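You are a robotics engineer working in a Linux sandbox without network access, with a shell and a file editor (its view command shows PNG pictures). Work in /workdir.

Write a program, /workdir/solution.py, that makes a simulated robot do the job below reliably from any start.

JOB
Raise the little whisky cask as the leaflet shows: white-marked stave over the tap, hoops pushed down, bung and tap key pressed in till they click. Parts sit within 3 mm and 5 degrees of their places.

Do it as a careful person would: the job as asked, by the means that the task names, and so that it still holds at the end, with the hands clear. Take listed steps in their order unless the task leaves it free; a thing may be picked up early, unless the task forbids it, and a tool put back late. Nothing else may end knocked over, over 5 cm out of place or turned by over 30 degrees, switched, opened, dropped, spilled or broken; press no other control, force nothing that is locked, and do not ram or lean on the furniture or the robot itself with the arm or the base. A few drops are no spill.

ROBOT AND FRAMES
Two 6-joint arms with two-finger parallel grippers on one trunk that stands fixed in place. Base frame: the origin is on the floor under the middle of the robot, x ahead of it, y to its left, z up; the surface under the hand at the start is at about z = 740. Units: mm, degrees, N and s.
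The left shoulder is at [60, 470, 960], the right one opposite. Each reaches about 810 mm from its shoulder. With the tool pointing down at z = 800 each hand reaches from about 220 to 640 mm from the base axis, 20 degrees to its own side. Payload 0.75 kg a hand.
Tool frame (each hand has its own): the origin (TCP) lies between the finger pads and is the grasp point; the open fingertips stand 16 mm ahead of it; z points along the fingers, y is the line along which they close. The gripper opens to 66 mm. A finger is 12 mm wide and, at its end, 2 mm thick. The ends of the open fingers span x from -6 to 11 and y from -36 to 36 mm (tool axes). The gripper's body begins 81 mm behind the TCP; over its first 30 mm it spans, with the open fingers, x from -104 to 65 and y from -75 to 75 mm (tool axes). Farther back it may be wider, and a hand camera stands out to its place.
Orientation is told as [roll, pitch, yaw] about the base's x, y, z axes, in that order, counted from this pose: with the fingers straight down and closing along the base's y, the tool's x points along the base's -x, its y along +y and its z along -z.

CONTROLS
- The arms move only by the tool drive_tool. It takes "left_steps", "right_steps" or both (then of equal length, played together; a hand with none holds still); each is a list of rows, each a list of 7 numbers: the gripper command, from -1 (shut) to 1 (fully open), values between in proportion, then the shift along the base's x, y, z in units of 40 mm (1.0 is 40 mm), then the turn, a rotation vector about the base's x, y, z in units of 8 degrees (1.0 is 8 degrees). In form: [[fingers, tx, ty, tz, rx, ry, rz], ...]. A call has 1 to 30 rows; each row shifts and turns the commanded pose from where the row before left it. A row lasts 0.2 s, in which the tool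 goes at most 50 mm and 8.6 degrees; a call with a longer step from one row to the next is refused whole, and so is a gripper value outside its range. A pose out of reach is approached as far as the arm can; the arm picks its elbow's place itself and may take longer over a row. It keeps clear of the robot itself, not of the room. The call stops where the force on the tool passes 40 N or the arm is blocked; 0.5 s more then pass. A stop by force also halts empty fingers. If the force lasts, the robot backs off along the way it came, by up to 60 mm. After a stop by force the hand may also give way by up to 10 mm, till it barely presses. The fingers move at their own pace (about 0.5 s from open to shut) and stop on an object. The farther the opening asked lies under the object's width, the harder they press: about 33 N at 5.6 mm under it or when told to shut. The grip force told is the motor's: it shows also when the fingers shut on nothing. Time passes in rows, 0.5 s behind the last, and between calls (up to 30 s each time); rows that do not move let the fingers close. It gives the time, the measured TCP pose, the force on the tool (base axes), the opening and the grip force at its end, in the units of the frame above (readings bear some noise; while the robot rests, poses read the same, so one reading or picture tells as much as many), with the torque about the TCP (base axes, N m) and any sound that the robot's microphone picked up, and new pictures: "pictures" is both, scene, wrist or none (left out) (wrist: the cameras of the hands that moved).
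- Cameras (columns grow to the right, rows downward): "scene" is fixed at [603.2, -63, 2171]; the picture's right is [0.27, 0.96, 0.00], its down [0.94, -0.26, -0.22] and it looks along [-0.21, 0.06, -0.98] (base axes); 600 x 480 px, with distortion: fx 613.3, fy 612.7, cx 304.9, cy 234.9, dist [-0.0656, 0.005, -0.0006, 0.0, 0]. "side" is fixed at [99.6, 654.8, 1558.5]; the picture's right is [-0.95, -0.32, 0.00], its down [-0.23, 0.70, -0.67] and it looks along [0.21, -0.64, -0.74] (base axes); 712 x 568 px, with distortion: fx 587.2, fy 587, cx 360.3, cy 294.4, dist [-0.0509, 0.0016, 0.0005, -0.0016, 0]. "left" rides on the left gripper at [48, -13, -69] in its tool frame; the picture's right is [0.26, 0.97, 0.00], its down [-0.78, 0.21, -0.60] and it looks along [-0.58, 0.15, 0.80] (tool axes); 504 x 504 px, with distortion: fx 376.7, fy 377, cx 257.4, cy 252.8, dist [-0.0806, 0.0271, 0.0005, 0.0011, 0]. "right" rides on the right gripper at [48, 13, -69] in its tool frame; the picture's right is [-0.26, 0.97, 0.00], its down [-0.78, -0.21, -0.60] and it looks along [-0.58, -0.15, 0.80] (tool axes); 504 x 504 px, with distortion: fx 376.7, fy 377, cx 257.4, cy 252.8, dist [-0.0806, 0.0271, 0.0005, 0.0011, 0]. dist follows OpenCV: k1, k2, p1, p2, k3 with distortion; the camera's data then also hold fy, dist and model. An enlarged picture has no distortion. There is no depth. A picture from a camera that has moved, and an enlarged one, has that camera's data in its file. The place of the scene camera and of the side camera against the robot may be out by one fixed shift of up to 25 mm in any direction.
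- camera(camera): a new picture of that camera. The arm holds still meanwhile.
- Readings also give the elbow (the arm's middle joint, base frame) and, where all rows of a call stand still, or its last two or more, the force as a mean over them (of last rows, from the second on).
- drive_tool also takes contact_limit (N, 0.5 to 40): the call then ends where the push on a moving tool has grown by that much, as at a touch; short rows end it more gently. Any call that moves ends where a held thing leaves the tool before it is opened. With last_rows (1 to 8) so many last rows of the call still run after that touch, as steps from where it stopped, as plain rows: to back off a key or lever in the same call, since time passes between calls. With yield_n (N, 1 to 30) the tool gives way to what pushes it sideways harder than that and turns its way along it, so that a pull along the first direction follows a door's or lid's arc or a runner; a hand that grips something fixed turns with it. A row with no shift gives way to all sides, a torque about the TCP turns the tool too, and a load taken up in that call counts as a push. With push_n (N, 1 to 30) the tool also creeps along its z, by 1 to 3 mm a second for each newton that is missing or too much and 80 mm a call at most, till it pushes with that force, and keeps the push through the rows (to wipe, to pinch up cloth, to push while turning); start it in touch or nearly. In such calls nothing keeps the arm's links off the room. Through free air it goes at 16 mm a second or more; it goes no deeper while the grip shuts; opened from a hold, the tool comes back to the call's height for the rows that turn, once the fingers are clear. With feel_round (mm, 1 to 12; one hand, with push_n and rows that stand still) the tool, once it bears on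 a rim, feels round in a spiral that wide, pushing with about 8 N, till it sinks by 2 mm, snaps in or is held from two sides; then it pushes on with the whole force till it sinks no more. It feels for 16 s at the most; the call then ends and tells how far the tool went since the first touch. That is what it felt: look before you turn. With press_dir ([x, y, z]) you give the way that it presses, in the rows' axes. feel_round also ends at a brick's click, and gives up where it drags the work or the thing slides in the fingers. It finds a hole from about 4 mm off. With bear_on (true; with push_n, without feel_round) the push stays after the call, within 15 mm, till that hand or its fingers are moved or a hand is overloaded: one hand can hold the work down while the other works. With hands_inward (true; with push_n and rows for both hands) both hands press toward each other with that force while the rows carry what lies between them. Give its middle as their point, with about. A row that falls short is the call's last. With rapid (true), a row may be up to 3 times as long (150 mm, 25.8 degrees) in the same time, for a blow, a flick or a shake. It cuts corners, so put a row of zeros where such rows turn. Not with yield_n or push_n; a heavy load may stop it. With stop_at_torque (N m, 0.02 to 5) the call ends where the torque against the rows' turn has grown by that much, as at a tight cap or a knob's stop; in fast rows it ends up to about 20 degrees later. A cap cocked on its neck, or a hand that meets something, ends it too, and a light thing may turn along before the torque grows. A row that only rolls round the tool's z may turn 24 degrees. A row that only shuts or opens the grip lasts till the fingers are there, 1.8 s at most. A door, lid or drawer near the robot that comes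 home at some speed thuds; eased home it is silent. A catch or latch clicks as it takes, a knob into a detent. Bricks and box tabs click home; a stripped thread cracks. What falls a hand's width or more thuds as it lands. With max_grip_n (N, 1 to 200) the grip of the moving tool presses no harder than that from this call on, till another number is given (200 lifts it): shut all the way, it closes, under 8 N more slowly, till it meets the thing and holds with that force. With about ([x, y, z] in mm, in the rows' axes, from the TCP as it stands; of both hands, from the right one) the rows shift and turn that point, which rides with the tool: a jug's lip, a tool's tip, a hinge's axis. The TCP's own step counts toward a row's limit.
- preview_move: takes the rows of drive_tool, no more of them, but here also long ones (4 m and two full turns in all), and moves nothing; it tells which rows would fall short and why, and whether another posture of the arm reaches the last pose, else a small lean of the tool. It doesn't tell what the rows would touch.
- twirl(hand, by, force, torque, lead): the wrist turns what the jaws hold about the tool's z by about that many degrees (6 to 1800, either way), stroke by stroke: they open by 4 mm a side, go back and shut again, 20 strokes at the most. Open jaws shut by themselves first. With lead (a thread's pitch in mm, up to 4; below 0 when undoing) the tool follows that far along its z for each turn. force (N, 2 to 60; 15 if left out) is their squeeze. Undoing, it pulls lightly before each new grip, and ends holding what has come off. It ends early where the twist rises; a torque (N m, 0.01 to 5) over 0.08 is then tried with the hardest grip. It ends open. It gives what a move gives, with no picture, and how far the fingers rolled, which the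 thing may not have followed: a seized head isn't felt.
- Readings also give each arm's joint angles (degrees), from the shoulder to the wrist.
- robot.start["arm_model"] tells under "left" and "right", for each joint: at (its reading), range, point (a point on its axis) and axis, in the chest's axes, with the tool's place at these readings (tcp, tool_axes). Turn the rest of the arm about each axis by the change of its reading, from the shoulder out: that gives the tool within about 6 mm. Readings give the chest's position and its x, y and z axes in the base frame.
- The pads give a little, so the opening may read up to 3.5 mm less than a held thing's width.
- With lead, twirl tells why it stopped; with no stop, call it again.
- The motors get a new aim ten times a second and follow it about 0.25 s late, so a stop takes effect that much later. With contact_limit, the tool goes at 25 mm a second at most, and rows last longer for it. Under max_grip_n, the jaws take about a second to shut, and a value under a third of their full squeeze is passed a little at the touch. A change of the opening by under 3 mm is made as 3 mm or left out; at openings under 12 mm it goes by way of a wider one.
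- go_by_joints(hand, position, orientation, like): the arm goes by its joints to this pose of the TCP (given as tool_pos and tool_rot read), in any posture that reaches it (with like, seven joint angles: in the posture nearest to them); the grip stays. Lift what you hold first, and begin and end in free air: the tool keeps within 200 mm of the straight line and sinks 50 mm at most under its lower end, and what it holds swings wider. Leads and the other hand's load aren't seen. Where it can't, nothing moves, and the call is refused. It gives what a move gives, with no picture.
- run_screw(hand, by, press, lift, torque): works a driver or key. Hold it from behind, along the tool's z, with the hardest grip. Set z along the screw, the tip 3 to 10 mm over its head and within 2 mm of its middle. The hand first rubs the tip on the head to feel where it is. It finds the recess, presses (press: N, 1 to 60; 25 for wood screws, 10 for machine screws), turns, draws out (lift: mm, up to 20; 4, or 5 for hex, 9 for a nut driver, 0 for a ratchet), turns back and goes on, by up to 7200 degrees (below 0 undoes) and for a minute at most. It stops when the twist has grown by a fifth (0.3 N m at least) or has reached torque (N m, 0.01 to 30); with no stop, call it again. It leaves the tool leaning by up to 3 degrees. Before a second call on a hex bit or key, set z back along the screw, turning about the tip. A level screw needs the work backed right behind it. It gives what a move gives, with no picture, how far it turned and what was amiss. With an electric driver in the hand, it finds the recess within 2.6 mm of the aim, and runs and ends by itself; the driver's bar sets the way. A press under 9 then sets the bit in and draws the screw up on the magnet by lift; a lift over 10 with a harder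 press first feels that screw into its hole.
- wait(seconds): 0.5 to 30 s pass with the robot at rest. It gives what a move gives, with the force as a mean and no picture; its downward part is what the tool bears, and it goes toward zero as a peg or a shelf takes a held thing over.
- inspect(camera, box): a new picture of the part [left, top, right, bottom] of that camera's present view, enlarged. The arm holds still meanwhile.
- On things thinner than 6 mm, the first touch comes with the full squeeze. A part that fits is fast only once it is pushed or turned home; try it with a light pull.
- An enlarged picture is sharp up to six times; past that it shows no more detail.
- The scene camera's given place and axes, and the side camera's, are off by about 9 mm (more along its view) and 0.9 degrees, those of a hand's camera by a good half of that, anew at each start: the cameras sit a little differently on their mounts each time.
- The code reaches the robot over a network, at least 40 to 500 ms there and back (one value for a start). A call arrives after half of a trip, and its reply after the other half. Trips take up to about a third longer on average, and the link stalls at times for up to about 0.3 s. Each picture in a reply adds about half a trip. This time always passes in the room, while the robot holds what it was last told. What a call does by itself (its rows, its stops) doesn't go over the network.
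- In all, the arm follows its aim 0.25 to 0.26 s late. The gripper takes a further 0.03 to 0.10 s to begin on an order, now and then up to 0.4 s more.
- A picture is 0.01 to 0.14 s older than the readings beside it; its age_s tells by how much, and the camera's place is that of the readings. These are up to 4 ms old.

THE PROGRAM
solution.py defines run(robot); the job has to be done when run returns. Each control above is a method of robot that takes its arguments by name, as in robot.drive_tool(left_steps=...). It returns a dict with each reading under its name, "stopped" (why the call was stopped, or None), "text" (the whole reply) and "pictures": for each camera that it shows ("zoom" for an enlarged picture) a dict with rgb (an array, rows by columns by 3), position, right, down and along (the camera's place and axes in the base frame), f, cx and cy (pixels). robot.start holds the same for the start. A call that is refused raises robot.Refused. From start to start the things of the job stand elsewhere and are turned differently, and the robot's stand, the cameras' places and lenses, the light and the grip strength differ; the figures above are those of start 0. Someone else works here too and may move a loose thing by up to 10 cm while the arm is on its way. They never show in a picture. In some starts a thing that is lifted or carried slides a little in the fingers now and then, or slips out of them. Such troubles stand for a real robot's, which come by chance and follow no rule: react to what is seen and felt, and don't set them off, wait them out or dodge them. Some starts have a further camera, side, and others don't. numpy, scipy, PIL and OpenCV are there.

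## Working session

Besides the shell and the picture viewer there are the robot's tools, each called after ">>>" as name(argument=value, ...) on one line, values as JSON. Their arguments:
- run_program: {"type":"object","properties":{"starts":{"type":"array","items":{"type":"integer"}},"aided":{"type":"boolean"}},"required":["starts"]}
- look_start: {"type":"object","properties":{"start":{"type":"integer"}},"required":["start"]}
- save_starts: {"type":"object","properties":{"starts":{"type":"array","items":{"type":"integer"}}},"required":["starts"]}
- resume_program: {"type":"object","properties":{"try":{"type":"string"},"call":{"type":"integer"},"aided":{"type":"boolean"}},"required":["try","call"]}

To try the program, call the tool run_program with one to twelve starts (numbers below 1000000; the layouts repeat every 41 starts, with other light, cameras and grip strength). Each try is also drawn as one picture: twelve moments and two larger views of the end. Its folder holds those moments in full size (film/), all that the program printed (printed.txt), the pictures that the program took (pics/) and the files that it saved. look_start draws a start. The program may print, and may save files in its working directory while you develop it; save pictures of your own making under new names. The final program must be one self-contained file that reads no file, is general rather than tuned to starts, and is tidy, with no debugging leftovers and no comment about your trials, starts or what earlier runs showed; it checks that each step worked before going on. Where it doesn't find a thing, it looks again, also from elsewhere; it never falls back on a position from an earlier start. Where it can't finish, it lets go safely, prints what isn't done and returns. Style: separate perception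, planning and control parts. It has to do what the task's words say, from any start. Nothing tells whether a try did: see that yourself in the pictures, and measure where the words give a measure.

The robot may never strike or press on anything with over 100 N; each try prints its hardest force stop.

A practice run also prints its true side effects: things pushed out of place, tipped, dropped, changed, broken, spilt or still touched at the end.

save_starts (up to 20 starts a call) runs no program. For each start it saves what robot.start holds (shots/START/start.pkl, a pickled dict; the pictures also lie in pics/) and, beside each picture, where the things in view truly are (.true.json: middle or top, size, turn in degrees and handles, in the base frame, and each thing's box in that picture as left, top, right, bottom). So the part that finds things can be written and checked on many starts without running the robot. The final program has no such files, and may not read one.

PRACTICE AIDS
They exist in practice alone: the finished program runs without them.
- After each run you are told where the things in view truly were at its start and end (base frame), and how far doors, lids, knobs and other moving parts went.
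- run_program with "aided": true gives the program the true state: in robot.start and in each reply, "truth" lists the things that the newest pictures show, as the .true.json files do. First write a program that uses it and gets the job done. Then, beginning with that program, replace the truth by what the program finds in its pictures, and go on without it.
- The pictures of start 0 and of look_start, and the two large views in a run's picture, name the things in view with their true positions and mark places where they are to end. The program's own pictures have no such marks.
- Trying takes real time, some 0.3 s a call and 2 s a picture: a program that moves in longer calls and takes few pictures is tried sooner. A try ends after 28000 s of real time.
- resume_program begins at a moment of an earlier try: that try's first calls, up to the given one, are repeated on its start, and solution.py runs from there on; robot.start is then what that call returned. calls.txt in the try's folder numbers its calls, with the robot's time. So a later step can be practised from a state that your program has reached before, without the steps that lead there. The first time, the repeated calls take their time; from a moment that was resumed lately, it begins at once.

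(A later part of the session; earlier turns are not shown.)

>>> run_program(starts=[144,104,109,111,136,205,1007,2026,3333,50011,777,123456])

```text
start 144: the program ran to its end; ended at 2072 s after 954 calls; force stops 0; side effects: none; picture: runs/034_start144/film.png
truly, at the start (base frame, mm): marked tap stave middle [461.0, 81.0, 815.0], turned 0.0 degrees; oak stave middle [525.0, 266.0, 815.0], turned 0.0 degrees; oak stave middle [525.0, 229.0, 815.0], turned 0.0 degrees; oak stave middle [525.0, 192.0, 815.0], turned 0.0 degrees; oak stave middle [525.0, 155.0, 815.0], turned 0.0 degrees; oak stave middle [525.0, 118.0, 815.0], turned 0.0 degrees; oak stave middle [525.0, 81.0, 815.0], turned 0.0 degrees; oak stave middle [461.0, 266.0, 815.0], turned 0.0 degrees; oak stave middle [461.0, 229.0, 815.0], turned 0.0 degrees; oak stave middle [461.0, 192.0, 815.0], turned 0.0 degrees; oak stave middle [461.0, 155.0, 815.0], turned 0.0 degrees; oak stave middle [461.0, 118.0, 815.0], turned 0.0 degrees; large hoop middle [373.0, -225.0, 747.0], turned -90.0 degrees; medium hoop middle [578.0, -238.0, 747.0], turned 101.0 degrees; small hoop middle [325.0, 241.0, 747.0], turned 87.0 degrees; cask lid middle [360.0, 99.0, 757.0], turned 91.0 degrees
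truly, at the end (base frame, mm): marked tap stave middle [395.0, -55.0, 872.0], turned -90.0 degrees; oak stave middle [450.0, 0.0, 872.0], turned -180.0 degrees; oak stave middle [450.0, -110.0, 872.0], turned 0.0 degrees; oak stave middle [422.0, -7.0, 872.0], turned -150.0 degrees; oak stave middle [402.0, -27.0, 872.0], turned -120.0 degrees; oak stave middle [422.0, -102.0, 872.0], turned -30.0 degrees; oak stave middle [402.0, -82.0, 872.0], turned -60.0 degrees; oak stave middle [478.0, -7.0, 872.0], turned 150.0 degrees; oak stave middle [498.0, -27.0, 872.0], turned 120.0 degrees; oak stave middle [499.0, -82.0, 872.0], turned 60.0 degrees; oak stave middle [478.0, -103.0, 872.0], turned 30.0 degrees; oak stave middle [506.0, -54.0, 872.0], turned 90.0 degrees; large hoop middle [450.0, -55.0, 844.0], turned 134.0 degrees; medium hoop middle [450.0, -55.0, 883.0], turned 58.0 degrees; small hoop middle [411.0, 121.0, 775.0], turned 93.0 degrees; cask lid middle [360.0, 99.0, 757.0], turned 91.0 degrees
Trying again: stopped in row 8 (left hand): the held thing left the tool; the commanded pose is now the measured one
Stopped, as the small hoop was not found. Not done: fitting the small hoop, pressing in the lid, pressing in the bung, pressing in the tap key.

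start 104: the program ran to its end; ended at 1680 s after 751 calls; force stops 0; side effects: none; picture: runs/034_start104/film.png
truly, at the start (base frame, mm): marked tap stave middle [411.0, 131.0, 815.0], turned 0.0 degrees; oak stave middle [475.0, 316.0, 815.0], turned 0.0 degrees; oak stave middle [475.0, 279.0, 815.0], turned 0.0 degrees; oak stave middle [475.0, 242.0, 815.0], turned 0.0 degrees; oak stave middle [475.0, 205.0, 815.0], turned 0.0 degrees; oak stave middle [475.0, 168.0, 815.0], turned 0.0 degrees; oak stave middle [475.0, 131.0, 815.0], turned 0.0 degrees; oak stave middle [411.0, 316.0, 815.0], turned 0.0 degrees; oak stave middle [411.0, 279.0, 815.0], turned 0.0 degrees; oak stave middle [411.0, 242.0, 815.0], turned 0.0 degrees; oak stave middle [411.0, 205.0, 815.0], turned 0.0 degrees; oak stave middle [411.0, 168.0, 815.0], turned 0.0 degrees; large hoop middle [323.0, -176.0, 747.0], turned 91.0 degrees; medium hoop middle [535.0, -185.0, 747.0], turned 109.0 degrees; small hoop middle [287.0, 291.0, 747.0], turned 93.0 degrees; cask lid middle [311.0, 145.0, 757.0], turned 91.0 degrees
truly, at the end (base frame, mm): marked tap stave middle [345.0, -5.0, 872.0], turned -90.0 degrees; oak stave middle [352.0, -33.0, 872.0], turned -60.0 degrees; oak stave middle [373.0, 43.0, 872.0], turned -150.0 degrees; oak stave middle [447.0, 24.0, 872.0], turned 120.0 degrees; oak stave middle [427.0, 44.0, 872.0], turned 151.0 degrees; oak stave middle [400.0, 51.0, 872.0], turned -179.0 degrees; oak stave middle [352.0, 23.0, 872.0], turned -120.0 degrees; oak stave middle [448.0, -33.0, 872.0], turned 60.0 degrees; oak stave middle [428.0, -53.0, 872.0], turned 30.0 degrees; oak stave middle [400.0, -60.0, 872.0], turned 0.0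 degrees; oak stave middle [373.0, -53.0, 872.0], turned -30.0 degrees; oak stave middle [456.0, -5.0, 872.0], turned 90.0 degrees; large hoop middle [400.0, -5.0, 844.0], turned 152.0 degrees; medium hoop middle [400.0, -5.0, 884.0], turned 147.0 degrees; small hoop middle [400.0, -5.0, 921.0], turned -39.0 degrees; cask lid middle [401.0, -4.0, 951.0], turned 15.0 degrees

start 109: the program ran to its end; ended at 1658 s after 756 calls; force stops 0; side effects: none; picture: runs/034_start109/film.png
truly, at the start (base frame, mm): marked tap stave middle [411.0, 230.0, 815.0], turned 0.0 degrees; oak stave middle [475.0, 415.0, 815.0], turned 0.0 degrees; oak stave middle [475.0, 378.0, 815.0], turned 0.0 degrees; oak stave middle [475.0, 341.0, 815.0], turned 0.0 degrees; oak stave middle [475.0, 304.0, 815.0], turned 0.0 degrees; oak stave middle [475.0, 267.0, 815.0], turned 0.0 degrees; oak stave middle [475.0, 230.0, 815.0], turned 0.0 degrees; oak stave middle [411.0, 415.0, 815.0], turned 0.0 degrees; oak stave middle [411.0, 378.0, 815.0], turned 0.0 degrees; oak stave middle [411.0, 341.0, 815.0], turned 0.0 degrees; oak stave middle [411.0, 304.0, 815.0], turned 0.0 degrees; oak stave middle [411.0, 267.0, 815.0], turned 0.0 degrees; large hoop middle [327.0, -75.0, 747.0], turned 87.0 degrees; medium hoop middle [551.0, -166.0, 747.0], turned -69.0 degrees; small hoop middle [302.0, 405.0, 747.0], turned 97.0 degrees; cask lid middle [292.0, 233.0, 757.0], turned 90.0 degrees
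truly, at the end (base frame, mm): marked tap stave middle [345.0, 95.0, 872.0], turned -90.0 degrees; oak stave middle [352.0, 123.0, 872.0], turned -120.0 degrees; oak stave middle [400.0, 150.0, 872.0], turned 180.0 degrees; oak stave middle [448.0, 67.0, 872.0], turned 60.0 degrees; oak stave middle [456.0, 95.0, 872.0], turned 90.0 degrees; oak stave middle [448.0, 123.0, 872.0], turned 120.0 degrees; oak stave middle [428.0, 143.0, 872.0], turned 150.0 degrees; oak stave middle [373.0, 143.0, 872.0], turned -150.0 degrees; oak stave middle [428.0, 47.0, 872.0], turned 30.0 degrees; oak stave middle [352.0, 67.0, 872.0], turned -60.0 degrees; oak stave middle [373.0, 47.0, 872.0], turned -30.0 degrees; oak stave middle [400.0, 40.0, 872.0], turned 0.0 degrees; large hoop middle [401.0, 95.0, 844.0], turned 100.0 degrees; medium hoop middle [400.0, 95.0, 883.0], turned -69.0 degrees; small hoop middle [400.0, 95.0, 922.0], turned -169.0 degrees; cask lid middle [401.0, 95.0, 951.0], turned -144.0 degrees

start 111: the program ran to its end; ended at 1464 s after 729 calls; force stops 0; side effects: none; picture: runs/034_start111/film.png
truly, at the start (base frame, mm): marked tap stave middle [411.0, 280.0, 815.0], turned 0.0 degrees; oak stave middle [475.0, 465.0, 815.0], turned 0.0 degrees; oak stave middle [475.0, 428.0, 815.0], turned 0.0 degrees; oak stave middle [475.0, 391.0, 815.0], turned 0.0 degrees; oak stave middle [475.0, 354.0, 815.0], turned 0.0 degrees; oak stave middle [475.0, 317.0, 815.0], turned 0.0 degrees; oak stave middle [475.0, 280.0, 815.0], turned 0.0 degrees; oak stave middle [411.0, 465.0, 815.0], turned 0.0 degrees; oak stave middle [411.0, 428.0, 815.0], turned 0.0 degrees; oak stave middle [411.0, 391.0, 815.0], turned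 0.0 degrees; oak stave middle [411.0, 354.0, 815.0], turned 0.0 degrees; oak stave middle [411.0, 317.0, 815.0], turned 0.0 degrees; large hoop middle [300.0, -36.0, 747.0], turned 109.0 degrees; medium hoop middle [476.0, -29.0, 747.0], turned 78.0 degrees; small hoop middle [291.0, 446.0, 747.0], turned 110.0 degrees; cask lid middle [292.0, 283.0, 757.0], turned 90.0 degrees
truly, at the end (base frame, mm): marked tap stave middle [345.0, 145.0, 872.0], turned -90.0 degrees; oak stave middle [400.0, 200.0, 872.0], turned 180.0 degrees; oak stave middle [352.0, 173.0, 872.0], turned -120.0 degrees; oak stave middle [448.0, 173.0, 872.0], turned 120.0 degrees; oak stave middle [448.0, 116.0, 872.0], turned 60.0 degrees; oak stave middle [427.0, 97.0, 872.0], turned 30.0 degrees; oak stave middle [428.0, 193.0, 872.0], turned 150.0 degrees; oak stave middle [372.0, 193.0, 872.0], turned -150.0 degrees; oak stave middle [455.0, 145.0, 872.0], turned 90.0 degrees; oak stave middle [399.0, 89.0, 872.0], turned 0.0 degrees; oak stave middle [372.0, 97.0, 872.0], turned -30.0 degrees; oak stave middle [352.0, 117.0, 872.0], turned -60.0 degrees; large hoop middle [400.0, 145.0, 843.0], turned -47.0 degrees; medium hoop middle [400.0, 145.0, 882.0], turned 63.0 degrees; small hoop middle [400.0, 145.0, 922.0], turned 150.0 degrees; cask lid middle [400.0, 144.0, 951.0], turned 113.0 degrees

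start 136: the program ran to its end; ended at 1417 s after 675 calls; force stops 0; side effects: none; picture: runs/034_start136/film.png
truly, at the start (base frame, mm): marked tap stave middle [511.0, 230.0, 815.0], turned 0.0 degrees; oak stave middle [575.0, 415.0, 815.0], turned 0.0 degrees; oak stave middle [575.0, 378.0, 815.0], turned 0.0 degrees; oak stave middle [575.0, 341.0, 815.0], turned 0.0 degrees; oak stave middle [575.0, 304.0, 815.0], turned 0.0 degrees; oak stave middle [575.0, 267.0, 815.0], turned 0.0 degrees; oak stave middle [575.0, 230.0, 815.0], turned 0.0 degrees; oak stave middle [511.0, 415.0, 815.0], turned 0.0 degrees; oak stave middle [511.0, 378.0, 815.0], turned 0.0 degrees; oak stave middle [511.0, 341.0, 815.0], turned 0.0 degrees; oak stave middle [511.0, 304.0, 815.0], turned 0.0 degrees; oak stave middle [511.0, 267.0, 815.0], turned 0.0 degrees; large hoop middle [383.0, -77.0, 747.0], turned 88.0 degrees; medium hoop middle [628.0, -108.0, 747.0], turned 154.0 degrees; small hoop middle [393.0, 391.0, 747.0], turned 84.0 degrees; cask lid middle [385.0, 239.0, 757.0], turned 85.0 degrees
truly, at the end (base frame, mm): marked tap stave middle [445.0, 95.0, 872.0], turned -90.0 degrees; oak stave middle [452.0, 123.0, 872.0], turned -120.0 degrees; oak stave middle [501.0, 151.0, 872.0], turned 180.0 degrees; oak stave middle [501.0, 39.0, 872.0], turned 0.0 degrees; oak stave middle [555.0, 95.0, 872.0], turned 90.0 degrees; oak stave middle [473.0, 46.0, 872.0], turned -29.0 degrees; oak stave middle [453.0, 66.0, 872.0], turned -60.0 degrees; oak stave middle [472.0, 143.0, 872.0], turned -150.0 degrees; oak stave middle [548.0, 123.0, 872.0], turned 121.0 degrees; oak stave middle [537.0, 31.0, 872.0], turned 30.0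 degrees; oak stave middle [548.0, 68.0, 872.0], turned 59.0 degrees; oak stave middle [528.0, 144.0, 872.0], turned 149.0 degrees; large hoop middle [383.0, -77.0, 747.0], turned 88.0 degrees; medium hoop middle [628.0, -108.0, 747.0], turned 154.0 degrees; small hoop middle [393.0, 391.0, 747.0], turned 84.0 degrees; cask lid middle [385.0, 239.0, 757.0], turned 85.0 degrees
Trying again: the stave is not in the fingers
Stopped, as the stave was not found. Not done: closing the ring, fitting the large hoop, fitting the medium hoop, fitting the small hoop, pressing in the lid, pressing in the bung, pressing in the tap key.

start 205: the program ran to its end; ended at 1850 s after 884 calls; force stops 0; side effects: none; picture: runs/034_start205/film.png
truly, at the start (base frame, mm): marked tap stave middle [361.0, 131.0, 815.0], turned 0.0 degrees; oak stave middle [425.0, 316.0, 815.0], turned 0.0 degrees; oak stave middle [425.0, 279.0, 815.0], turned 0.0 degrees; oak stave middle [425.0, 242.0, 815.0], turned 0.0 degrees; oak stave middle [425.0, 205.0, 815.0], turned 0.0 degrees; oak stave middle [425.0, 168.0, 815.0], turned 0.0 degrees; oak stave middle [425.0, 131.0, 815.0], turned 0.0 degrees; oak stave middle [361.0, 316.0, 815.0], turned 0.0 degrees; oak stave middle [361.0, 279.0, 815.0], turned 0.0 degrees; oak stave middle [361.0, 242.0, 815.0], turned 0.0 degrees; oak stave middle [361.0, 205.0, 815.0], turned 0.0 degrees; oak stave middle [361.0, 168.0, 815.0], turned 0.0 degrees; large hoop middle [255.0, -170.0, 747.0], turned 90.0 degrees; medium hoop middle [496.0, -242.0, 747.0], turned -91.0 degrees; small hoop middle [249.0, 299.0, 747.0], turned 94.0 degrees; cask lid middle [219.0, 136.0, 757.0], turned 91.0 degrees
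truly, at the end (base frame, mm): marked tap stave middle [295.0, -5.0, 872.0], turned -90.0 degrees; oak stave middle [302.0, 23.0, 872.0], turned -120.0 degrees; oak stave middle [323.0, 43.0, 872.0], turned -150.0 degrees; oak stave middle [406.0, -6.0, 872.0], turned 90.0 degrees; oak stave middle [399.0, 22.0, 872.0], turned 120.0 degrees; oak stave middle [379.0, 42.0, 872.0], turned 150.0 degrees; oak stave middle [351.0, 50.0, 872.0], turned 180.0 degrees; oak stave middle [350.0, -60.0, 872.0], turned 0.0 degrees; oak stave middle [398.0, -33.0, 872.0], turned 60.0 degrees; oak stave middle [378.0, -53.0, 872.0], turned 30.0 degrees; oak stave middle [322.0, -53.0, 872.0], turned -30.0 degrees; oak stave middle [302.0, -32.0, 872.0], turned -60.0 degrees; large hoop middle [350.0, -5.0, 841.0], turned 27.0 degrees; medium hoop middle [350.0, -5.0, 882.0], turned -18.0 degrees; small hoop middle [350.0, -5.0, 922.0], turned -57.0 degrees; cask lid middle [351.0, -4.0, 951.0], turned -130.0 degrees
Trying again: the large hoop is not in the fingers

start 1007: the program ran to its end; ended at 1868 s after 894 calls; force stops 0; side effects: none; picture: runs/034_start1007/film.png
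truly, at the start (base frame, mm): marked tap stave middle [411.0, 230.0, 815.0], turned 0.0 degrees; oak stave middle [475.0, 415.0, 815.0], turned 0.0 degrees; oak stave middle [475.0, 378.0, 815.0], turned 0.0 degrees; oak stave middle [475.0, 341.0, 815.0], turned 0.0 degrees; oak stave middle [475.0, 304.0, 815.0], turned 0.0 degrees; oak stave middle [475.0, 267.0, 815.0], turned 0.0 degrees; oak stave middle [475.0, 230.0, 815.0], turned 0.0 degrees; oak stave middle [411.0, 415.0, 815.0], turned 0.0 degrees; oak stave middle [411.0, 378.0, 815.0], turned 0.0 degrees; oak stave middle [411.0, 341.0, 815.0], turned 0.0 degrees; oak stave middle [411.0, 304.0, 815.0], turned 0.0 degrees; oak stave middle [411.0, 267.0, 815.0], turned 0.0 degrees; large hoop middle [319.0, -106.0, 747.0], turned 102.0 degrees; medium hoop middle [501.0, -73.0, 747.0], turned 180.0 degrees; small hoop middle [299.0, 394.0, 747.0], turned 77.0 degrees; cask lid middle [280.0, 241.0, 757.0], turned 94.0 degrees
truly, at the end (base frame, mm): marked tap stave middle [345.0, 95.0, 872.0], turned -90.0 degrees; oak stave middle [352.0, 123.0, 872.0], turned -120.0 degrees; oak stave middle [400.0, 150.0, 872.0], turned 180.0 degrees; oak stave middle [448.0, 67.0, 872.0], turned 60.0 degrees; oak stave middle [456.0, 95.0, 872.0], turned 90.0 degrees; oak stave middle [448.0, 122.0, 872.0], turned 120.0 degrees; oak stave middle [428.0, 143.0, 872.0], turned 150.0 degrees; oak stave middle [372.0, 143.0, 872.0], turned -150.0 degrees; oak stave middle [400.0, 39.0, 872.0], turned 0.0 degrees; oak stave middle [352.0, 67.0, 872.0], turned -60.0 degrees; oak stave middle [373.0, 47.0, 872.0], turned -30.0 degrees; oak stave middle [428.0, 47.0, 872.0], turned 30.0 degrees; large hoop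 middle [401.0, 95.0, 844.0], turned 5.0 degrees; medium hoop middle [400.0, 95.0, 883.0], turned -169.0 degrees; small hoop middle [400.0, 95.0, 921.0], turned -53.0 degrees; cask lid middle [401.0, 95.0, 951.0], turned -167.0 degrees

start 2026: the program ran to its end; ended at 1851 s after 906 calls; force stops 0; side effects: none; picture: runs/034_start2026/film.png
truly, at the start (base frame, mm): marked tap stave middle [361.0, 181.0, 815.0], turned 0.0 degrees; oak stave middle [425.0, 366.0, 815.0], turned 0.0 degrees; oak stave middle [425.0, 329.0, 815.0], turned 0.0 degrees; oak stave middle [425.0, 292.0, 815.0], turned 0.0 degrees; oak stave middle [425.0, 255.0, 815.0], turned 0.0 degrees; oak stave middle [425.0, 218.0, 815.0], turned 0.0 degrees; oak stave middle [425.0, 181.0, 815.0], turned 0.0 degrees; oak stave middle [361.0, 366.0, 815.0], turned 0.0 degrees; oak stave middle [361.0, 329.0, 815.0], turned 0.0 degrees; oak stave middle [361.0, 292.0, 815.0], turned 0.0 degrees; oak stave middle [361.0, 255.0, 815.0], turned 0.0 degrees; oak stave middle [361.0, 218.0, 815.0], turned 0.0 degrees; large hoop middle [266.0, -143.0, 747.0], turned 101.0 degrees; medium hoop middle [441.0, -145.0, 747.0], turned 177.0 degrees; small hoop middle [224.0, 362.0, 747.0], turned 87.0 degrees; cask lid middle [250.0, 188.0, 757.0], turned 91.0 degrees
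truly, at the end (base frame, mm): marked tap stave middle [295.0, 45.0, 872.0], turned -90.0 degrees; oak stave middle [302.0, 73.0, 872.0], turned -120.0 degrees; oak stave middle [323.0, 93.0, 872.0], turned -150.0 degrees; oak stave middle [406.0, 45.0, 872.0], turned 90.0 degrees; oak stave middle [398.0, 73.0, 872.0], turned 120.0 degrees; oak stave middle [378.0, 93.0, 872.0], turned 150.0 degrees; oak stave middle [350.0, 100.0, 872.0], turned 180.0 degrees; oak stave middle [398.0, 17.0, 872.0], turned 60.0 degrees; oak stave middle [323.0, -3.0, 872.0], turned -30.0 degrees; oak stave middle [378.0, -3.0, 872.0], turned 30.0 degrees; oak stave middle [351.0, -10.0, 872.0], turned 0.0 degrees; oak stave middle [302.0, 18.0, 872.0], turned -60.0 degrees; large hoop middle [350.0, 45.0, 844.0], turned -150.0 degrees; medium hoop middle [350.0, 45.0, 881.0], turned -101.0 degrees; small hoop middle [350.0, 45.0, 923.0], turned 175.0 degrees; cask lid middle [351.0, 44.0, 951.0], turned -174.0 degrees

start 3333: the program ran to its end; ended at 1402 s after 696 calls; force stops 0; side effects: none; picture: runs/034_start3333/film.png
truly, at the start (base frame, mm): marked tap stave middle [361.0, 230.0, 815.0], turned 0.0 degrees; oak stave middle [425.0, 415.0, 815.0], turned 0.0 degrees; oak stave middle [425.0, 378.0, 815.0], turned 0.0 degrees; oak stave middle [425.0, 341.0, 815.0], turned 0.0 degrees; oak stave middle [425.0, 304.0, 815.0], turned 0.0 degrees; oak stave middle [425.0, 267.0, 815.0], turned 0.0 degrees; oak stave middle [425.0, 230.0, 815.0], turned 0.0 degrees; oak stave middle [361.0, 415.0, 815.0], turned 0.0 degrees; oak stave middle [361.0, 378.0, 815.0], turned 0.0 degrees; oak stave middle [361.0, 341.0, 815.0], turned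 0.0 degrees; oak stave middle [361.0, 304.0, 815.0], turned 0.0 degrees; oak stave middle [361.0, 267.0, 815.0], turned 0.0 degrees; large hoop middle [255.0, -70.0, 747.0], turned 90.0 degrees; medium hoop middle [453.0, -64.0, 747.0], turned 3.0 degrees; small hoop middle [255.0, 399.0, 747.0], turned 91.0 degrees; cask lid middle [257.0, 244.0, 757.0], turned 95.0 degrees
truly, at the end (base frame, mm): marked tap stave middle [295.0, 95.0, 872.0], turned -90.0 degrees; oak stave middle [302.0, 123.0, 872.0], turned -120.0 degrees; oak stave middle [350.0, 150.0, 872.0], turned 180.0 degrees; oak stave middle [398.0, 66.0, 872.0], turned 60.0 degrees; oak stave middle [406.0, 95.0, 872.0], turned 90.0 degrees; oak stave middle [398.0, 123.0, 872.0], turned 120.0 degrees; oak stave middle [378.0, 143.0, 872.0], turned 150.0 degrees; oak stave middle [322.0, 143.0, 872.0], turned -150.0 degrees; oak stave middle [378.0, 47.0, 872.0], turned 30.0 degrees; oak stave middle [302.0, 68.0, 872.0], turned -60.0 degrees; oak stave middle [322.0, 47.0, 872.0], turned -30.0 degrees; oak stave middle [350.0, 39.0, 872.0], turned 0.0 degrees; large hoop middle [350.0, 95.0, 843.0], turned -64.0 degrees; medium hoop middle [350.0, 95.0, 883.0], turned 38.0 degrees; small hoop middle [350.0, 95.0, 922.0], turned -109.0 degrees; cask lid middle [350.0, 96.0, 951.0], turned 130.0 degrees

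start 50011: the program ran to its end; ended at 1844 s after 929 calls; force stops 0; side effects: none; picture: runs/034_start50011/film.png
truly, at the start (base frame, mm): marked tap stave middle [361.0, -20.0, 815.0], turned 0.0 degrees; oak stave middle [425.0, 165.0, 815.0], turned 0.0 degrees; oak stave middle [425.0, 128.0, 815.0], turned 0.0 degrees; oak stave middle [425.0, 91.0, 815.0], turned 0.0 degrees; oak stave middle [425.0, 54.0, 815.0], turned 0.0 degrees; oak stave middle [425.0, 17.0, 815.0], turned 0.0 degrees; oak stave middle [425.0, -20.0, 815.0], turned 0.0 degrees; oak stave middle [361.0, 165.0, 815.0], turned 0.0 degrees; oak stave middle [361.0, 128.0, 815.0], turned 0.0 degrees; oak stave middle [361.0, 91.0, 815.0], turned 0.0 degrees; oak stave middle [361.0, 54.0, 815.0], turned 0.0 degrees; oak stave middle [361.0, 17.0, 815.0], turned 0.0 degrees; large hoop middle [277.0, -367.0, 747.0], turned 90.0 degrees; medium hoop middle [517.0, -366.0, 747.0], turned 5.0 degrees; small hoop middle [247.0, 155.0, 747.0], turned 78.0 degrees; cask lid middle [255.0, -8.0, 757.0], turned 98.0 degrees
truly, at the end (base frame, mm): marked tap stave middle [295.0, -155.0, 872.0], turned -90.0 degrees; oak stave middle [302.0, -128.0, 872.0], turned -120.0 degrees; oak stave middle [322.0, -203.0, 872.0], turned -30.0 degrees; oak stave middle [398.0, -183.0, 872.0], turned 60.0 degrees; oak stave middle [398.0, -128.0, 872.0], turned 120.0 degrees; oak stave middle [405.0, -155.0, 872.0], turned 90.0 degrees; oak stave middle [322.0, -107.0, 872.0], turned -150.0 degrees; oak stave middle [349.0, -211.0, 872.0], turned 0.0 degrees; oak stave middle [377.0, -203.0, 872.0], turned 30.0 degrees; oak stave middle [378.0, -107.0, 872.0], turned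 150.0 degrees; oak stave middle [350.0, -100.0, 872.0], turned 180.0 degrees; large hoop middle [350.0, -155.0, 844.0], turned 100.0 degrees; medium hoop middle [350.0, -155.0, 883.0], turned -147.0 degrees; small hoop middle [350.0, -155.0, 922.0], turned 133.0 degrees; cask lid middle [350.0, -155.0, 951.0], turned 116.0 degrees; bung middle [350.0, -155.0, 969.0], turned -147.0 degrees
Trying again: the fingers do not get round the large hoop

start 777: the program ran to its end; ended at 2093 s after 1016 calls; force stops 0; side effects: none; picture: runs/034_start777/film.png
truly, at the start (base frame, mm): marked tap stave middle [511.0, 230.0, 815.0], turned 0.0 degrees; oak stave middle [575.0, 415.0, 815.0], turned 0.0 degrees; oak stave middle [575.0, 378.0, 815.0], turned 0.0 degrees; oak stave middle [575.0, 341.0, 815.0], turned 0.0 degrees; oak stave middle [575.0, 304.0, 815.0], turned 0.0 degrees; oak stave middle [575.0, 267.0, 815.0], turned 0.0 degrees; oak stave middle [575.0, 230.0, 815.0], turned 0.0 degrees; oak stave middle [511.0, 415.0, 815.0], turned 0.0 degrees; oak stave middle [511.0, 378.0, 815.0], turned 0.0 degrees; oak stave middle [511.0, 341.0, 815.0], turned 0.0 degrees; oak stave middle [511.0, 304.0, 815.0], turned 0.0 degrees; oak stave middle [511.0, 267.0, 815.0], turned 0.0 degrees; large hoop middle [405.0, -70.0, 747.0], turned 90.0 degrees; medium hoop middle [668.0, -137.0, 747.0], turned -153.0 degrees; small hoop middle [398.0, 388.0, 747.0], turned 92.0 degrees; cask lid middle [402.0, 242.0, 757.0], turned 96.0 degrees
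truly, at the end (base frame, mm): marked tap stave middle [445.0, 95.0, 872.0], turned -90.0 degrees; oak stave middle [452.0, 123.0, 872.0], turned -120.0 degrees; oak stave middle [500.0, 150.0, 872.0], turned 180.0 degrees; oak stave middle [548.0, 123.0, 872.0], turned 120.0 degrees; oak stave middle [500.0, 40.0, 872.0], turned 0.0 degrees; oak stave middle [473.0, 47.0, 872.0], turned -30.0 degrees; oak stave middle [452.0, 67.0, 872.0], turned -60.0 degrees; oak stave middle [473.0, 143.0, 872.0], turned -150.0 degrees; oak stave middle [528.0, 143.0, 872.0], turned 150.0 degrees; oak stave middle [548.0, 67.0, 872.0], turned 60.0 degrees; oak stave middle [556.0, 95.0, 872.0], turned 90.0 degrees; oak stave middle [528.0, 47.0, 872.0], turned 30.0 degrees; large hoop middle [500.0, 95.0, 843.0], turned 161.0 degrees; medium hoop middle [500.0, 95.0, 883.0], turned -129.0 degrees; small hoop middle [500.0, 95.0, 923.0], turned -40.0 degrees; cask lid middle [501.0, 95.0, 951.0], turned -124.0 degrees

start 123456: the program ran to its end; ended at 1641 s after 824 calls; force stops 0; side effects: none; picture: runs/034_start123456/film.png
truly, at the start (base frame, mm): marked tap stave middle [411.0, 330.0, 815.0], turned 0.0 degrees; oak stave middle [475.0, 515.0, 815.0], turned 0.0 degrees; oak stave middle [475.0, 478.0, 815.0], turned 0.0 degrees; oak stave middle [475.0, 441.0, 815.0], turned 0.0 degrees; oak stave middle [475.0, 404.0, 815.0], turned 0.0 degrees; oak stave middle [475.0, 367.0, 815.0], turned 0.0 degrees; oak stave middle [475.0, 330.0, 815.0], turned 0.0 degrees; oak stave middle [411.0, 515.0, 815.0], turned 0.0 degrees; oak stave middle [411.0, 478.0, 815.0], turned 0.0 degrees; oak stave middle [411.0, 441.0, 815.0], turned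 0.0 degrees; oak stave middle [411.0, 404.0, 815.0], turned 0.0 degrees; oak stave middle [411.0, 367.0, 815.0], turned 0.0 degrees; large hoop middle [297.0, 4.0, 747.0], turned 84.0 degrees; medium hoop middle [475.0, 12.0, 747.0], turned 54.0 degrees; small hoop middle [275.0, 496.0, 747.0], turned 89.0 degrees; cask lid middle [288.0, 344.0, 757.0], turned 88.0 degrees
truly, at the end (base frame, mm): marked tap stave middle [345.0, 195.0, 872.0], turned -90.0 degrees; oak stave middle [352.0, 223.0, 872.0], turned -120.0 degrees; oak stave middle [372.0, 243.0, 872.0], turned -150.0 degrees; oak stave middle [400.0, 251.0, 872.0], turned 180.0 degrees; oak stave middle [448.0, 167.0, 872.0], turned 60.0 degrees; oak stave middle [400.0, 140.0, 872.0], turned 0.0 degrees; oak stave middle [372.0, 147.0, 872.0], turned -30.0 degrees; oak stave middle [428.0, 243.0, 872.0], turned 150.0 degrees; oak stave middle [448.0, 223.0, 872.0], turned 120.0 degrees; oak stave middle [456.0, 195.0, 872.0], turned 90.0 degrees; oak stave middle [428.0, 147.0, 872.0], turned 30.0 degrees; oak stave middle [352.0, 168.0, 872.0], turned -60.0 degrees; large hoop middle [400.0, 195.0, 843.0], turned -176.0 degrees; medium hoop middle [400.0, 195.0, 883.0], turned 93.0 degrees; small hoop middle [400.0, 195.0, 922.0], turned 64.0 degrees; cask lid middle [402.0, 195.0, 951.0], turned -128.0 degrees
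```

```bash
cd /workdir
cp -r src old/src_034; ls runs/034_start136 runs/034_start136/pics | head -30; ls runs/034_start136/pics | wc -l; ls runs/034_start144/pics | wc -l; ls runs/034_start144/pics | tail -8; du -sh runs/034_start136 runs/034_start144
```

```text
runs/034_start136:
calls.txt
film
film.png
pics
printed.txt
solution.py

runs/034_start136/pics:
000_left.json
000_left.png
000_right.json
000_right.png
000_scene.json
000_scene.png
000_side.json
000_side.png
003_left.json
003_left.png
007_right.json
007_right.png
010_right.json
010_right.png
012_right.json
012_right.png
016_right.json
016_right.png
019_left.json
019_left.png
021_left.json
406
490
993_right.json
993_right.png
995_right.json
995_right.png
997_left.json
997_left.png
999_right.json
999_right.png
70M	runs/034_start136
86M	runs/034_start144
```

View /workdir/runs/034_start144/film.png

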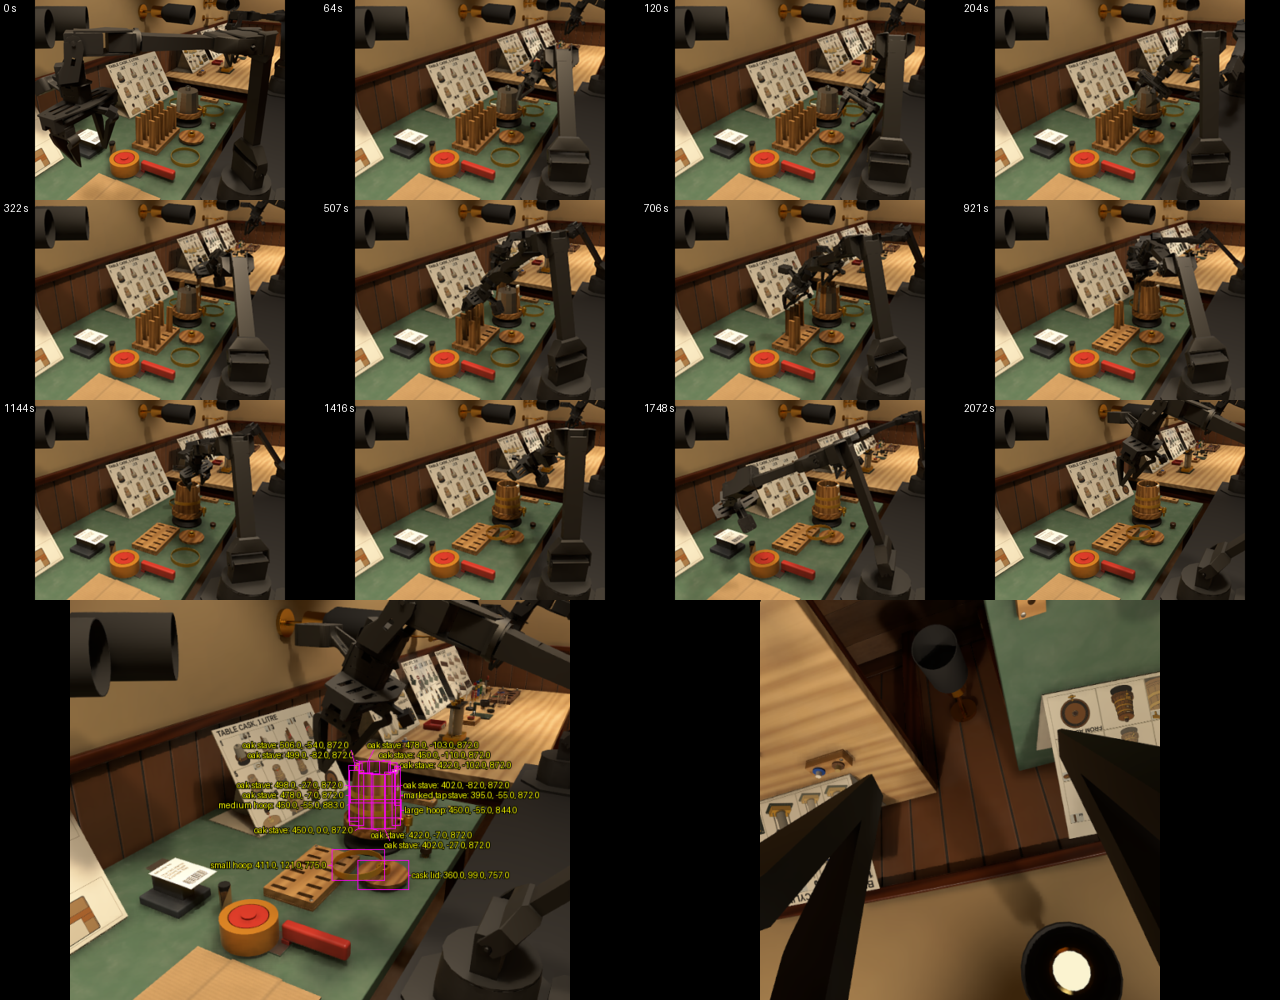

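```bash
cd /workdir && cat runs/034_start136/pics/003_left.json; echo; ls runs/034_start136/pics | grep png | sort -n | sed 's/.png//; s/_left/L/; s/_right/R/' | tr '\n' ' '; echo; awk '{print $1":"$2":"substr($4,1,1)}' runs/034_start136/calls.txt | sed -n '400,520p' | tr '\n' ' '; ls runs/034_start136/film
```

```text
{"position": [286.5, 191.9, 1187.3], "right": [0.8665, 0.4991, -0.0064], "down": [0.3344, -0.5709, 0.7498], "along": [0.3706, -0.6518, -0.6616], "f": 376.7, "cx": 257.4, "cy": 252.8, "fy": 377.0, "dist": [-0.0806, 0.0271, 0.0005, 0.0011, 0], "model": "radial", "age_s": 0.023}
000L 000R 000_scene 000_side 003L 007R 010R 012R 016R 019L 021L 027L 029L 032L 034L 037R 039R 042R 045R 048L 050L 053L 056L 058R 061R 064L 076L 078R 090L 093L 101L 105R 117L 122R 130R 133L 146R 148L 159L 161R 172L 177R 191R 194R 198R 209R 212L 221R 224L 235L 239R 249L 253L 262L 265R 274L 276L 288L 290R 300L 302L 313L 315R 329L 331L 339L 341R 353L 356L 364L 366R 381L 383L 390L 394R 408L 410L 418L 421R 432L 434L 436L 445L 447L 449L 458L 461R 472L 474L 481L 483R 492L 494L 497R 499R 501L 503R 505L 507R 511L 513R 515R 517L 519R 521L 523L 525L 527R 529R 531L 534L 536L 538L 540R 542L 544L 547L 549L 551L 554L 556R 558R 560R 562R 564L 566L 568L 570R 572L 574L 577L 579R 581R 583L 585R 587R 589R 591R 593L 595L 597R 599L 602L 604R 606R 608L 610L 612R 614L 616R 618L 620R 622R 624R 628R 630L 632R 635L 637L 639R 641L 643R 645L 647R 649L 652L 655R 657L 659R 661L 663R 665R 667R 669R 671L 673R 675L 677L 679L 681L 684L 686R 688R 690L 692R 694L 696L 698R 700R 703R 705L 707L 709L 711R 714L 717L 719L 721L 723R 725R 727R 729R 731L 
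400:762.1:c 401:765.9:d 402:766.0:c 403:767.8:d 404:770.6:d 405:771.9:d 406:773.9:d 407:780.7:d 408:782.6:d 409:788.5:d 410:788.6:c 411:795.8:d 412:800.7:d 413:800.8:c 414:802.3:d 415:803.6:d 416:804.6:d 417:805.7:d 418:806.9:d 419:808.5:d 420:809.8:d 421:810.8:d 422:812.4:d 423:814.0:d 424:814.1:c 425:820.9:d 426:821.0:c 427:822.2:d 428:825.1:d 429:826.3:d 430:828.4:d 431:833.9:d 432:834.0:c 433:836.6:d 434:836.7:c 435:838.3:d 436:839.5:d 437:840.8:d 438:842.4:d 439:843.6:d 440:844.6:d 441:846.3:d 442:847.3:d 443:847.4:c 444:850.0:d 445:850.1:c 446:857.2:d 447:858.7:d 448:858.8:c 449:863.3:d 450:863.4:c 451:866.8:d 452:866.9:c 453:869.0:d 454:869.1:c 455:871.0:d 456:871.1:c 457:876.2:d 458:876.3:c 459:883.5:d 460:885.4:d 461:885.5:c 462:888.2:d 463:888.3:c 464:892.2:d 465:892.3:c 466:895.9:d 467:896.0:c 468:899.7:d 469:899.9:c 470:902.9:d 471:903.0:c 472:907.0:d 473:907.2:c 474:912.6:d 475:912.7:c 476:916.2:d 477:916.3:c 478:922.2:d 479:922.4:c 480:926.0:d 481:926.1:c 482:930.8:d 483:930.9:c 484:935.1:d 485:935.2:c 486:942.6:d 487:942.8:c 488:945.8:d 489:945.9:c 490:950.8:d 491:950.9:c 492:954.3:d 493:954.4:c 494:962.3:d 495:965.4:d 496:965.5:c 497:970.4:d 498:970.5:c 499:975.8:d 500:976.0:c 501:981.3:d 502:981.5:c 503:986.4:d 504:986.5:c 505:992.7:d 506:992.8:c 507:998.7:d 508:998.8:c 509:1002.0:d 510:1002.2:c 511:1008.4:d 512:1008.5:c 513:1013.7:d 514:1013.8:c 515:1017.0:d 516:1017.1:c 517:1022.7:d 518:1022.8:c 519:1028.0:d 520:1028.2:c 00_0s.png
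01_47s.png
02_94s.png
03_155s.png
04_229s.png
05_320s.png
06_454s.png
07_630s.png
08_834s.png
09_1035s.png
10_1219s.png
11_1417s.png
```

```bash
cd /workdir && cat > tmp/pm.py <<'E'
import sys,glob,cv2,numpy as np
run=sys.argv[1]; ims=[]
for n in sys.argv[3:]:
    im=cv2.imread(glob.glob(f'/workdir/runs/{run}/pics/{int(n):03d}_*.png')[0]); im=(255*(im/255)**.7).astype(np.uint8)
    k=int(sys.argv[2]); im=cv2.resize(im,(k,k),interpolation=cv2.INTER_AREA); cv2.putText(im,n,(4,16),0,.5,(255,255,255)); ims.append(im)
n=min(len(ims),4 if len(ims)>6 else 3)
while len(ims)%n: ims.append(ims[0]*0)
cv2.imwrite('/workdir/tmp/a.png',np.vstack([np.hstack(ims[i:i+n]) for i in range(0,len(ims),n)]))
E
python3 tmp/pm.py 034_start136 330 445 447 449 458 461 472 474 481 483 492 494 497; sed -n 100,240p src/40_things.py
```

```text
def find_leaflet(shots):
    """The pose of the leaflet's foot, from where the cloth ends; None if that is not clear."""
    half = LEAFLET_WIDTH / 2
    paper = line((5, -half, 0), (5, half, 0), 24)[:, :3]
    cloth = np.vstack([paper[1::2] - 10 * EX, grid([5], np.outer((-1, 1), half + np.array([8, 22, 36])).ravel(), [0])])
    area, votes = grid(np.arange(70, 410, 2), np.arange(-450, 450, 2), [0]), 0
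    for shot in shots:
        shown = shot.shows(area) & unhidden(area, shot.pose.t, shot.blockers)
        bare = shot.sample(shot.oddness, shot.project(area).reshape(-1, 450, 2)) < 0.025
        votes = votes + shown.reshape(-1, 450) * np.where(bare, -2, 1)
    x, y, yaw = grid(np.arange(161, 315, 3), span(180, 8), span(20, 1.25)).T
    poses = Pose(about_z(yaw), np.c_[x, y, 0 * x])
    on_paper, on_cloth = (np.sign(votes)[tuple(((poses(points)[..., :2] - (70, -450)) // 2).astype(int).T)].mean(0)
                          for points in (paper, cloth))
    scores = on_paper - on_cloth
    return poses[scores.argmax()] if scores.max() > 1.3 else None


def contrast(shots, shape, pose, others):
    """Near 1 if the shape's silhouette differs from the cloth and the cloth shows round it."""
    inside, around = [], []
    clouds = [pose(solid.corners) for solid in shape.solids]
    for shot in shots:
        pixels = np.argwhere(shot.silhouette(clouds, 5) & (shot.free > 0) & shot.over_table)
        pixels = pixels[::1 + len(pixels) // 2000]
        if len(pixels):
            clear = tuple(pixels[unhidden(shot.on_level(pixels[:, ::-1], 1), shot.pose.t, [*others, *shot.blockers], 1)].T)
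            inside += shot.off_cloth[clear][shot.silhouette(clouds)[clear]].tolist()
            around += shot.off_cloth[clear][~shot.silhouette(clouds, 2)[clear]].tolist()
    return np.mean(inside) - np.mean(around) if inside and around else 0.0


def on_the_table(shots, shape, guess, others, doubt):
    """A thing on the table, looked for within doubt (mm) of a guess."""
    x, y, up = guess.R
    middle = shape.skin.mean(0)
    motions = np.vstack([shifts(x, y), swing(up, middle), shifts(up), swing(x, middle), swing(y, middle)])
    is_round, step = shape.is_round(guess), max(0.7, doubt / 9)
    trials = grid(span(doubt, step), span(doubt, step), [0] if is_round else span(12, 3))
    found = match([shot.by_hue if shape is KEY else shot for shot in shots], shape, guess, others, motions,
                  (doubt, doubt, 0.01 if is_round else 8, 0.4, 0.2, 0.2), trials)
    return Sighting(found.pose, found.support, found.count, contrast(shots, shape, found.pose, others))


def askew(height, tilt, count):
    """Poses about the z axis that hang down by this tilt, to all sides."""
    return [Pose(turn(tilt * np.cross(EZ, low)), height * EZ + tilt / 7 * low)
            for low in map(heading, np.arange(count) * 360 / count)]


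def propped_up(shots, shape, guess, others):
    """A ring or a disc that has fallen onto something, about where the first shot shows the guess."""
    radius, middle = np.linalg.norm(shape.skin[:, :2], axis=1).max(), shape.skin.mean(0)
    rests = [standing(0, 0, RACK.TOP)] + [rest for tilt in (8, 15, 23) for rest in askew(radius * np.sin(tilt * RAD), tilt, 12)]
    motions, trials = np.vstack([shifts(EX, EY, EZ), swing(EX), swing(EY)]), grid(span(9, 1.5), span(9, 1.5))
    pixel = shots[0].project(guess([middle]))
    guesses = [rest.shifted(shots[0].on_level(pixel, rest(middle)[2])[0] - rest(middle)) for rest in rests]
    found = best_of(match(shots, shape, pose, others, motions, (6, 6, 3, 3, 3), trials) for pose in guesses)
    return Sighting(found.pose, found.support, found.count, contrast(shots, shape, found.pose, others))


IN_GROOVE = np.vstack([shifts(EX), swing(EX), shifts(EZ, EY), swing(EZ), swing(EY)])


def stave_in_groove(shots, shape, place, others):
    """A stave at its place may lean on the liner as it should, stand upright, lean out, or sit on the rim."""
    spread, trials = (3, 0.6, 0.4, 0.6, 2, 0.15), grid(span(4, 1), span(1, 0.33))
    found = match(shots, shape, stave_seat(place), others, IN_GROOVE, spread, grid(span(4, 1)))
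    if found.support > 0.72 and found.good:
        return found
    guesses = [stave_seat(place, 0, 0.5, lean) for lean in (2.5, 0, -3.5, -7)] + [stave_seat(place, BASE.RIM - BASE.FLOOR, 5, 7.5)]
    other = best_of(match(shots, shape, guess, others, IN_GROOVE, spread, trials) for guess in guesses)
    if other.support > found.support + 0.12 and other.merit > found.merit:
        found = other
    top = match(shots, STAVE_TOP, found.pose, others, IN_GROOVE, [0.2] * 6)
    return Sighting(found.pose, found.support, found.count, min(top.support / 0.7, 1))


def stave_in_slot(shots, shape, guess, others):
    return match(shots, shape, guess, others, IN_GROOVE, (0.7, 1.0, 0.3, 0.5, 1.5, 0.2), grid(span(1, 1), span(6, 0.33)))


def on_the_cask(shots, thing, others):
    """A thing at its home, or held up over it, perhaps askew."""
    shape, home = thing.shape, thing.home
    motions = np.vstack([shifts(EZ), swing(EX), swing(EY), swing(EZ), shifts(EX, EY)])
    spread = (4, 5, 5, 8 if shape is KEY else 0.01, 1.5, 1.5)

    def fit(guess, tilt):
        trials = grid(span(5, 1), span(tilt, 1.5), span(tilt, 1.5), span(15 if shape is KEY else 0, 3))
        return match(shots, shape, guess, others, motions, spread, trials)

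    heights = np.arange(0, CASK_TOP + 5 - home.t[2] if shape in HOOPS else 17, 8)
    found = best_of(fit(home.shifted(height * EZ), 9 if shape in HOOPS or shape is LID else 0) for height in heights)
    if shape in HOOPS and found.support < 0.78:
        found = best_of([found] + [fit(guess, 6) for height in (9, 19) for guess in askew(home.t[2] + height, 12, 8)])
    if shape in HOOPS and found.support < 0.68:
        caught = [askew(CASK_TOP + over - shape.radius * np.sin(tilt * RAD), tilt, 12) for tilt in (12, 22, 31) for over in (0, 9)]
        found = best_of([found] + [fit(guess, 6) for guess in sum(caught, [])])
    found = best_of([found, fit(found.pose, 1.5)])
    found.pose = max(alike(shape, found.pose), key=lambda pose: pose.R[:, 0] @ thing.pose.R[:, 0])
    too_deep = found.pose.t[2] < home.t[2] - (7 if shape in HOOPS else 3.2)
    return Sighting(found.pose) if too_deep else found


def at_rest(shots, thing, others):
    """A resting thing, looked for about where it is believed to be."""
    if thing.on_table:
        return on_the_table(shots, thing.shape, thing.pose, others, 6)
    if thing.shape is not STAVE:
        return on_the_cask(shots, thing, others)
    place = groove_place(thing.pose)
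    if place is None:
        return stave_in_slot(shots, thing.looks, thing.pose, others)
    return stave_in_groove(shots, thing.looks, place, others)


def whiteness(shots, stave):
    """How pale a stave's top is; wood has far less blue than red."""
    top = stave.pose([(x, 0, STAVE.LENGTH) for x in (-6, 0, 6)])
    hues = [shot.sample(shot.hue, shot.project(top)).mean(0) for shot in shots
            if shot.shows(top).all() and unhidden(top, shot.pose.t, shot.blockers).all()]
    return np.median([hue[2] / hue[0] for hue in hues] or [0])


def in_the_fingers(shots, arm, others):
    """A held thing may have slid along the pads and swung between them; a hoop also droops."""
    x, y, z = arm.grip.R.T
    pad, shape = arm.grip(PAD), arm.held.looks
    lever = np.linalg.norm(shape.skin - pad, axis=1).max()
    droops = shape in HOOPS
    motions = np.vstack([swing(y, pad), shifts(x, z), swing(x, pad), swing(z, pad), shifts(y)])
    spread = (6, 3, 3, 5 if droops else 0.7, 3 if droops else 1.5, 0.6)
    swings = span(15, min(3, 100 / lever))
    if droops:
        trials = grid(span(3, 1.5), [0], [0], span(10, 1)), grid(swings, [0], span(3, 1.5), span(10, 1), span(4, 1))
    else:
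        trials = grid(swings), grid(swings, span(6, 1.2), span(6, 1.2))
    swung, slid = (match(shots, shape, arm.held.pose, others, motions, spread, some) for some in trials)
```

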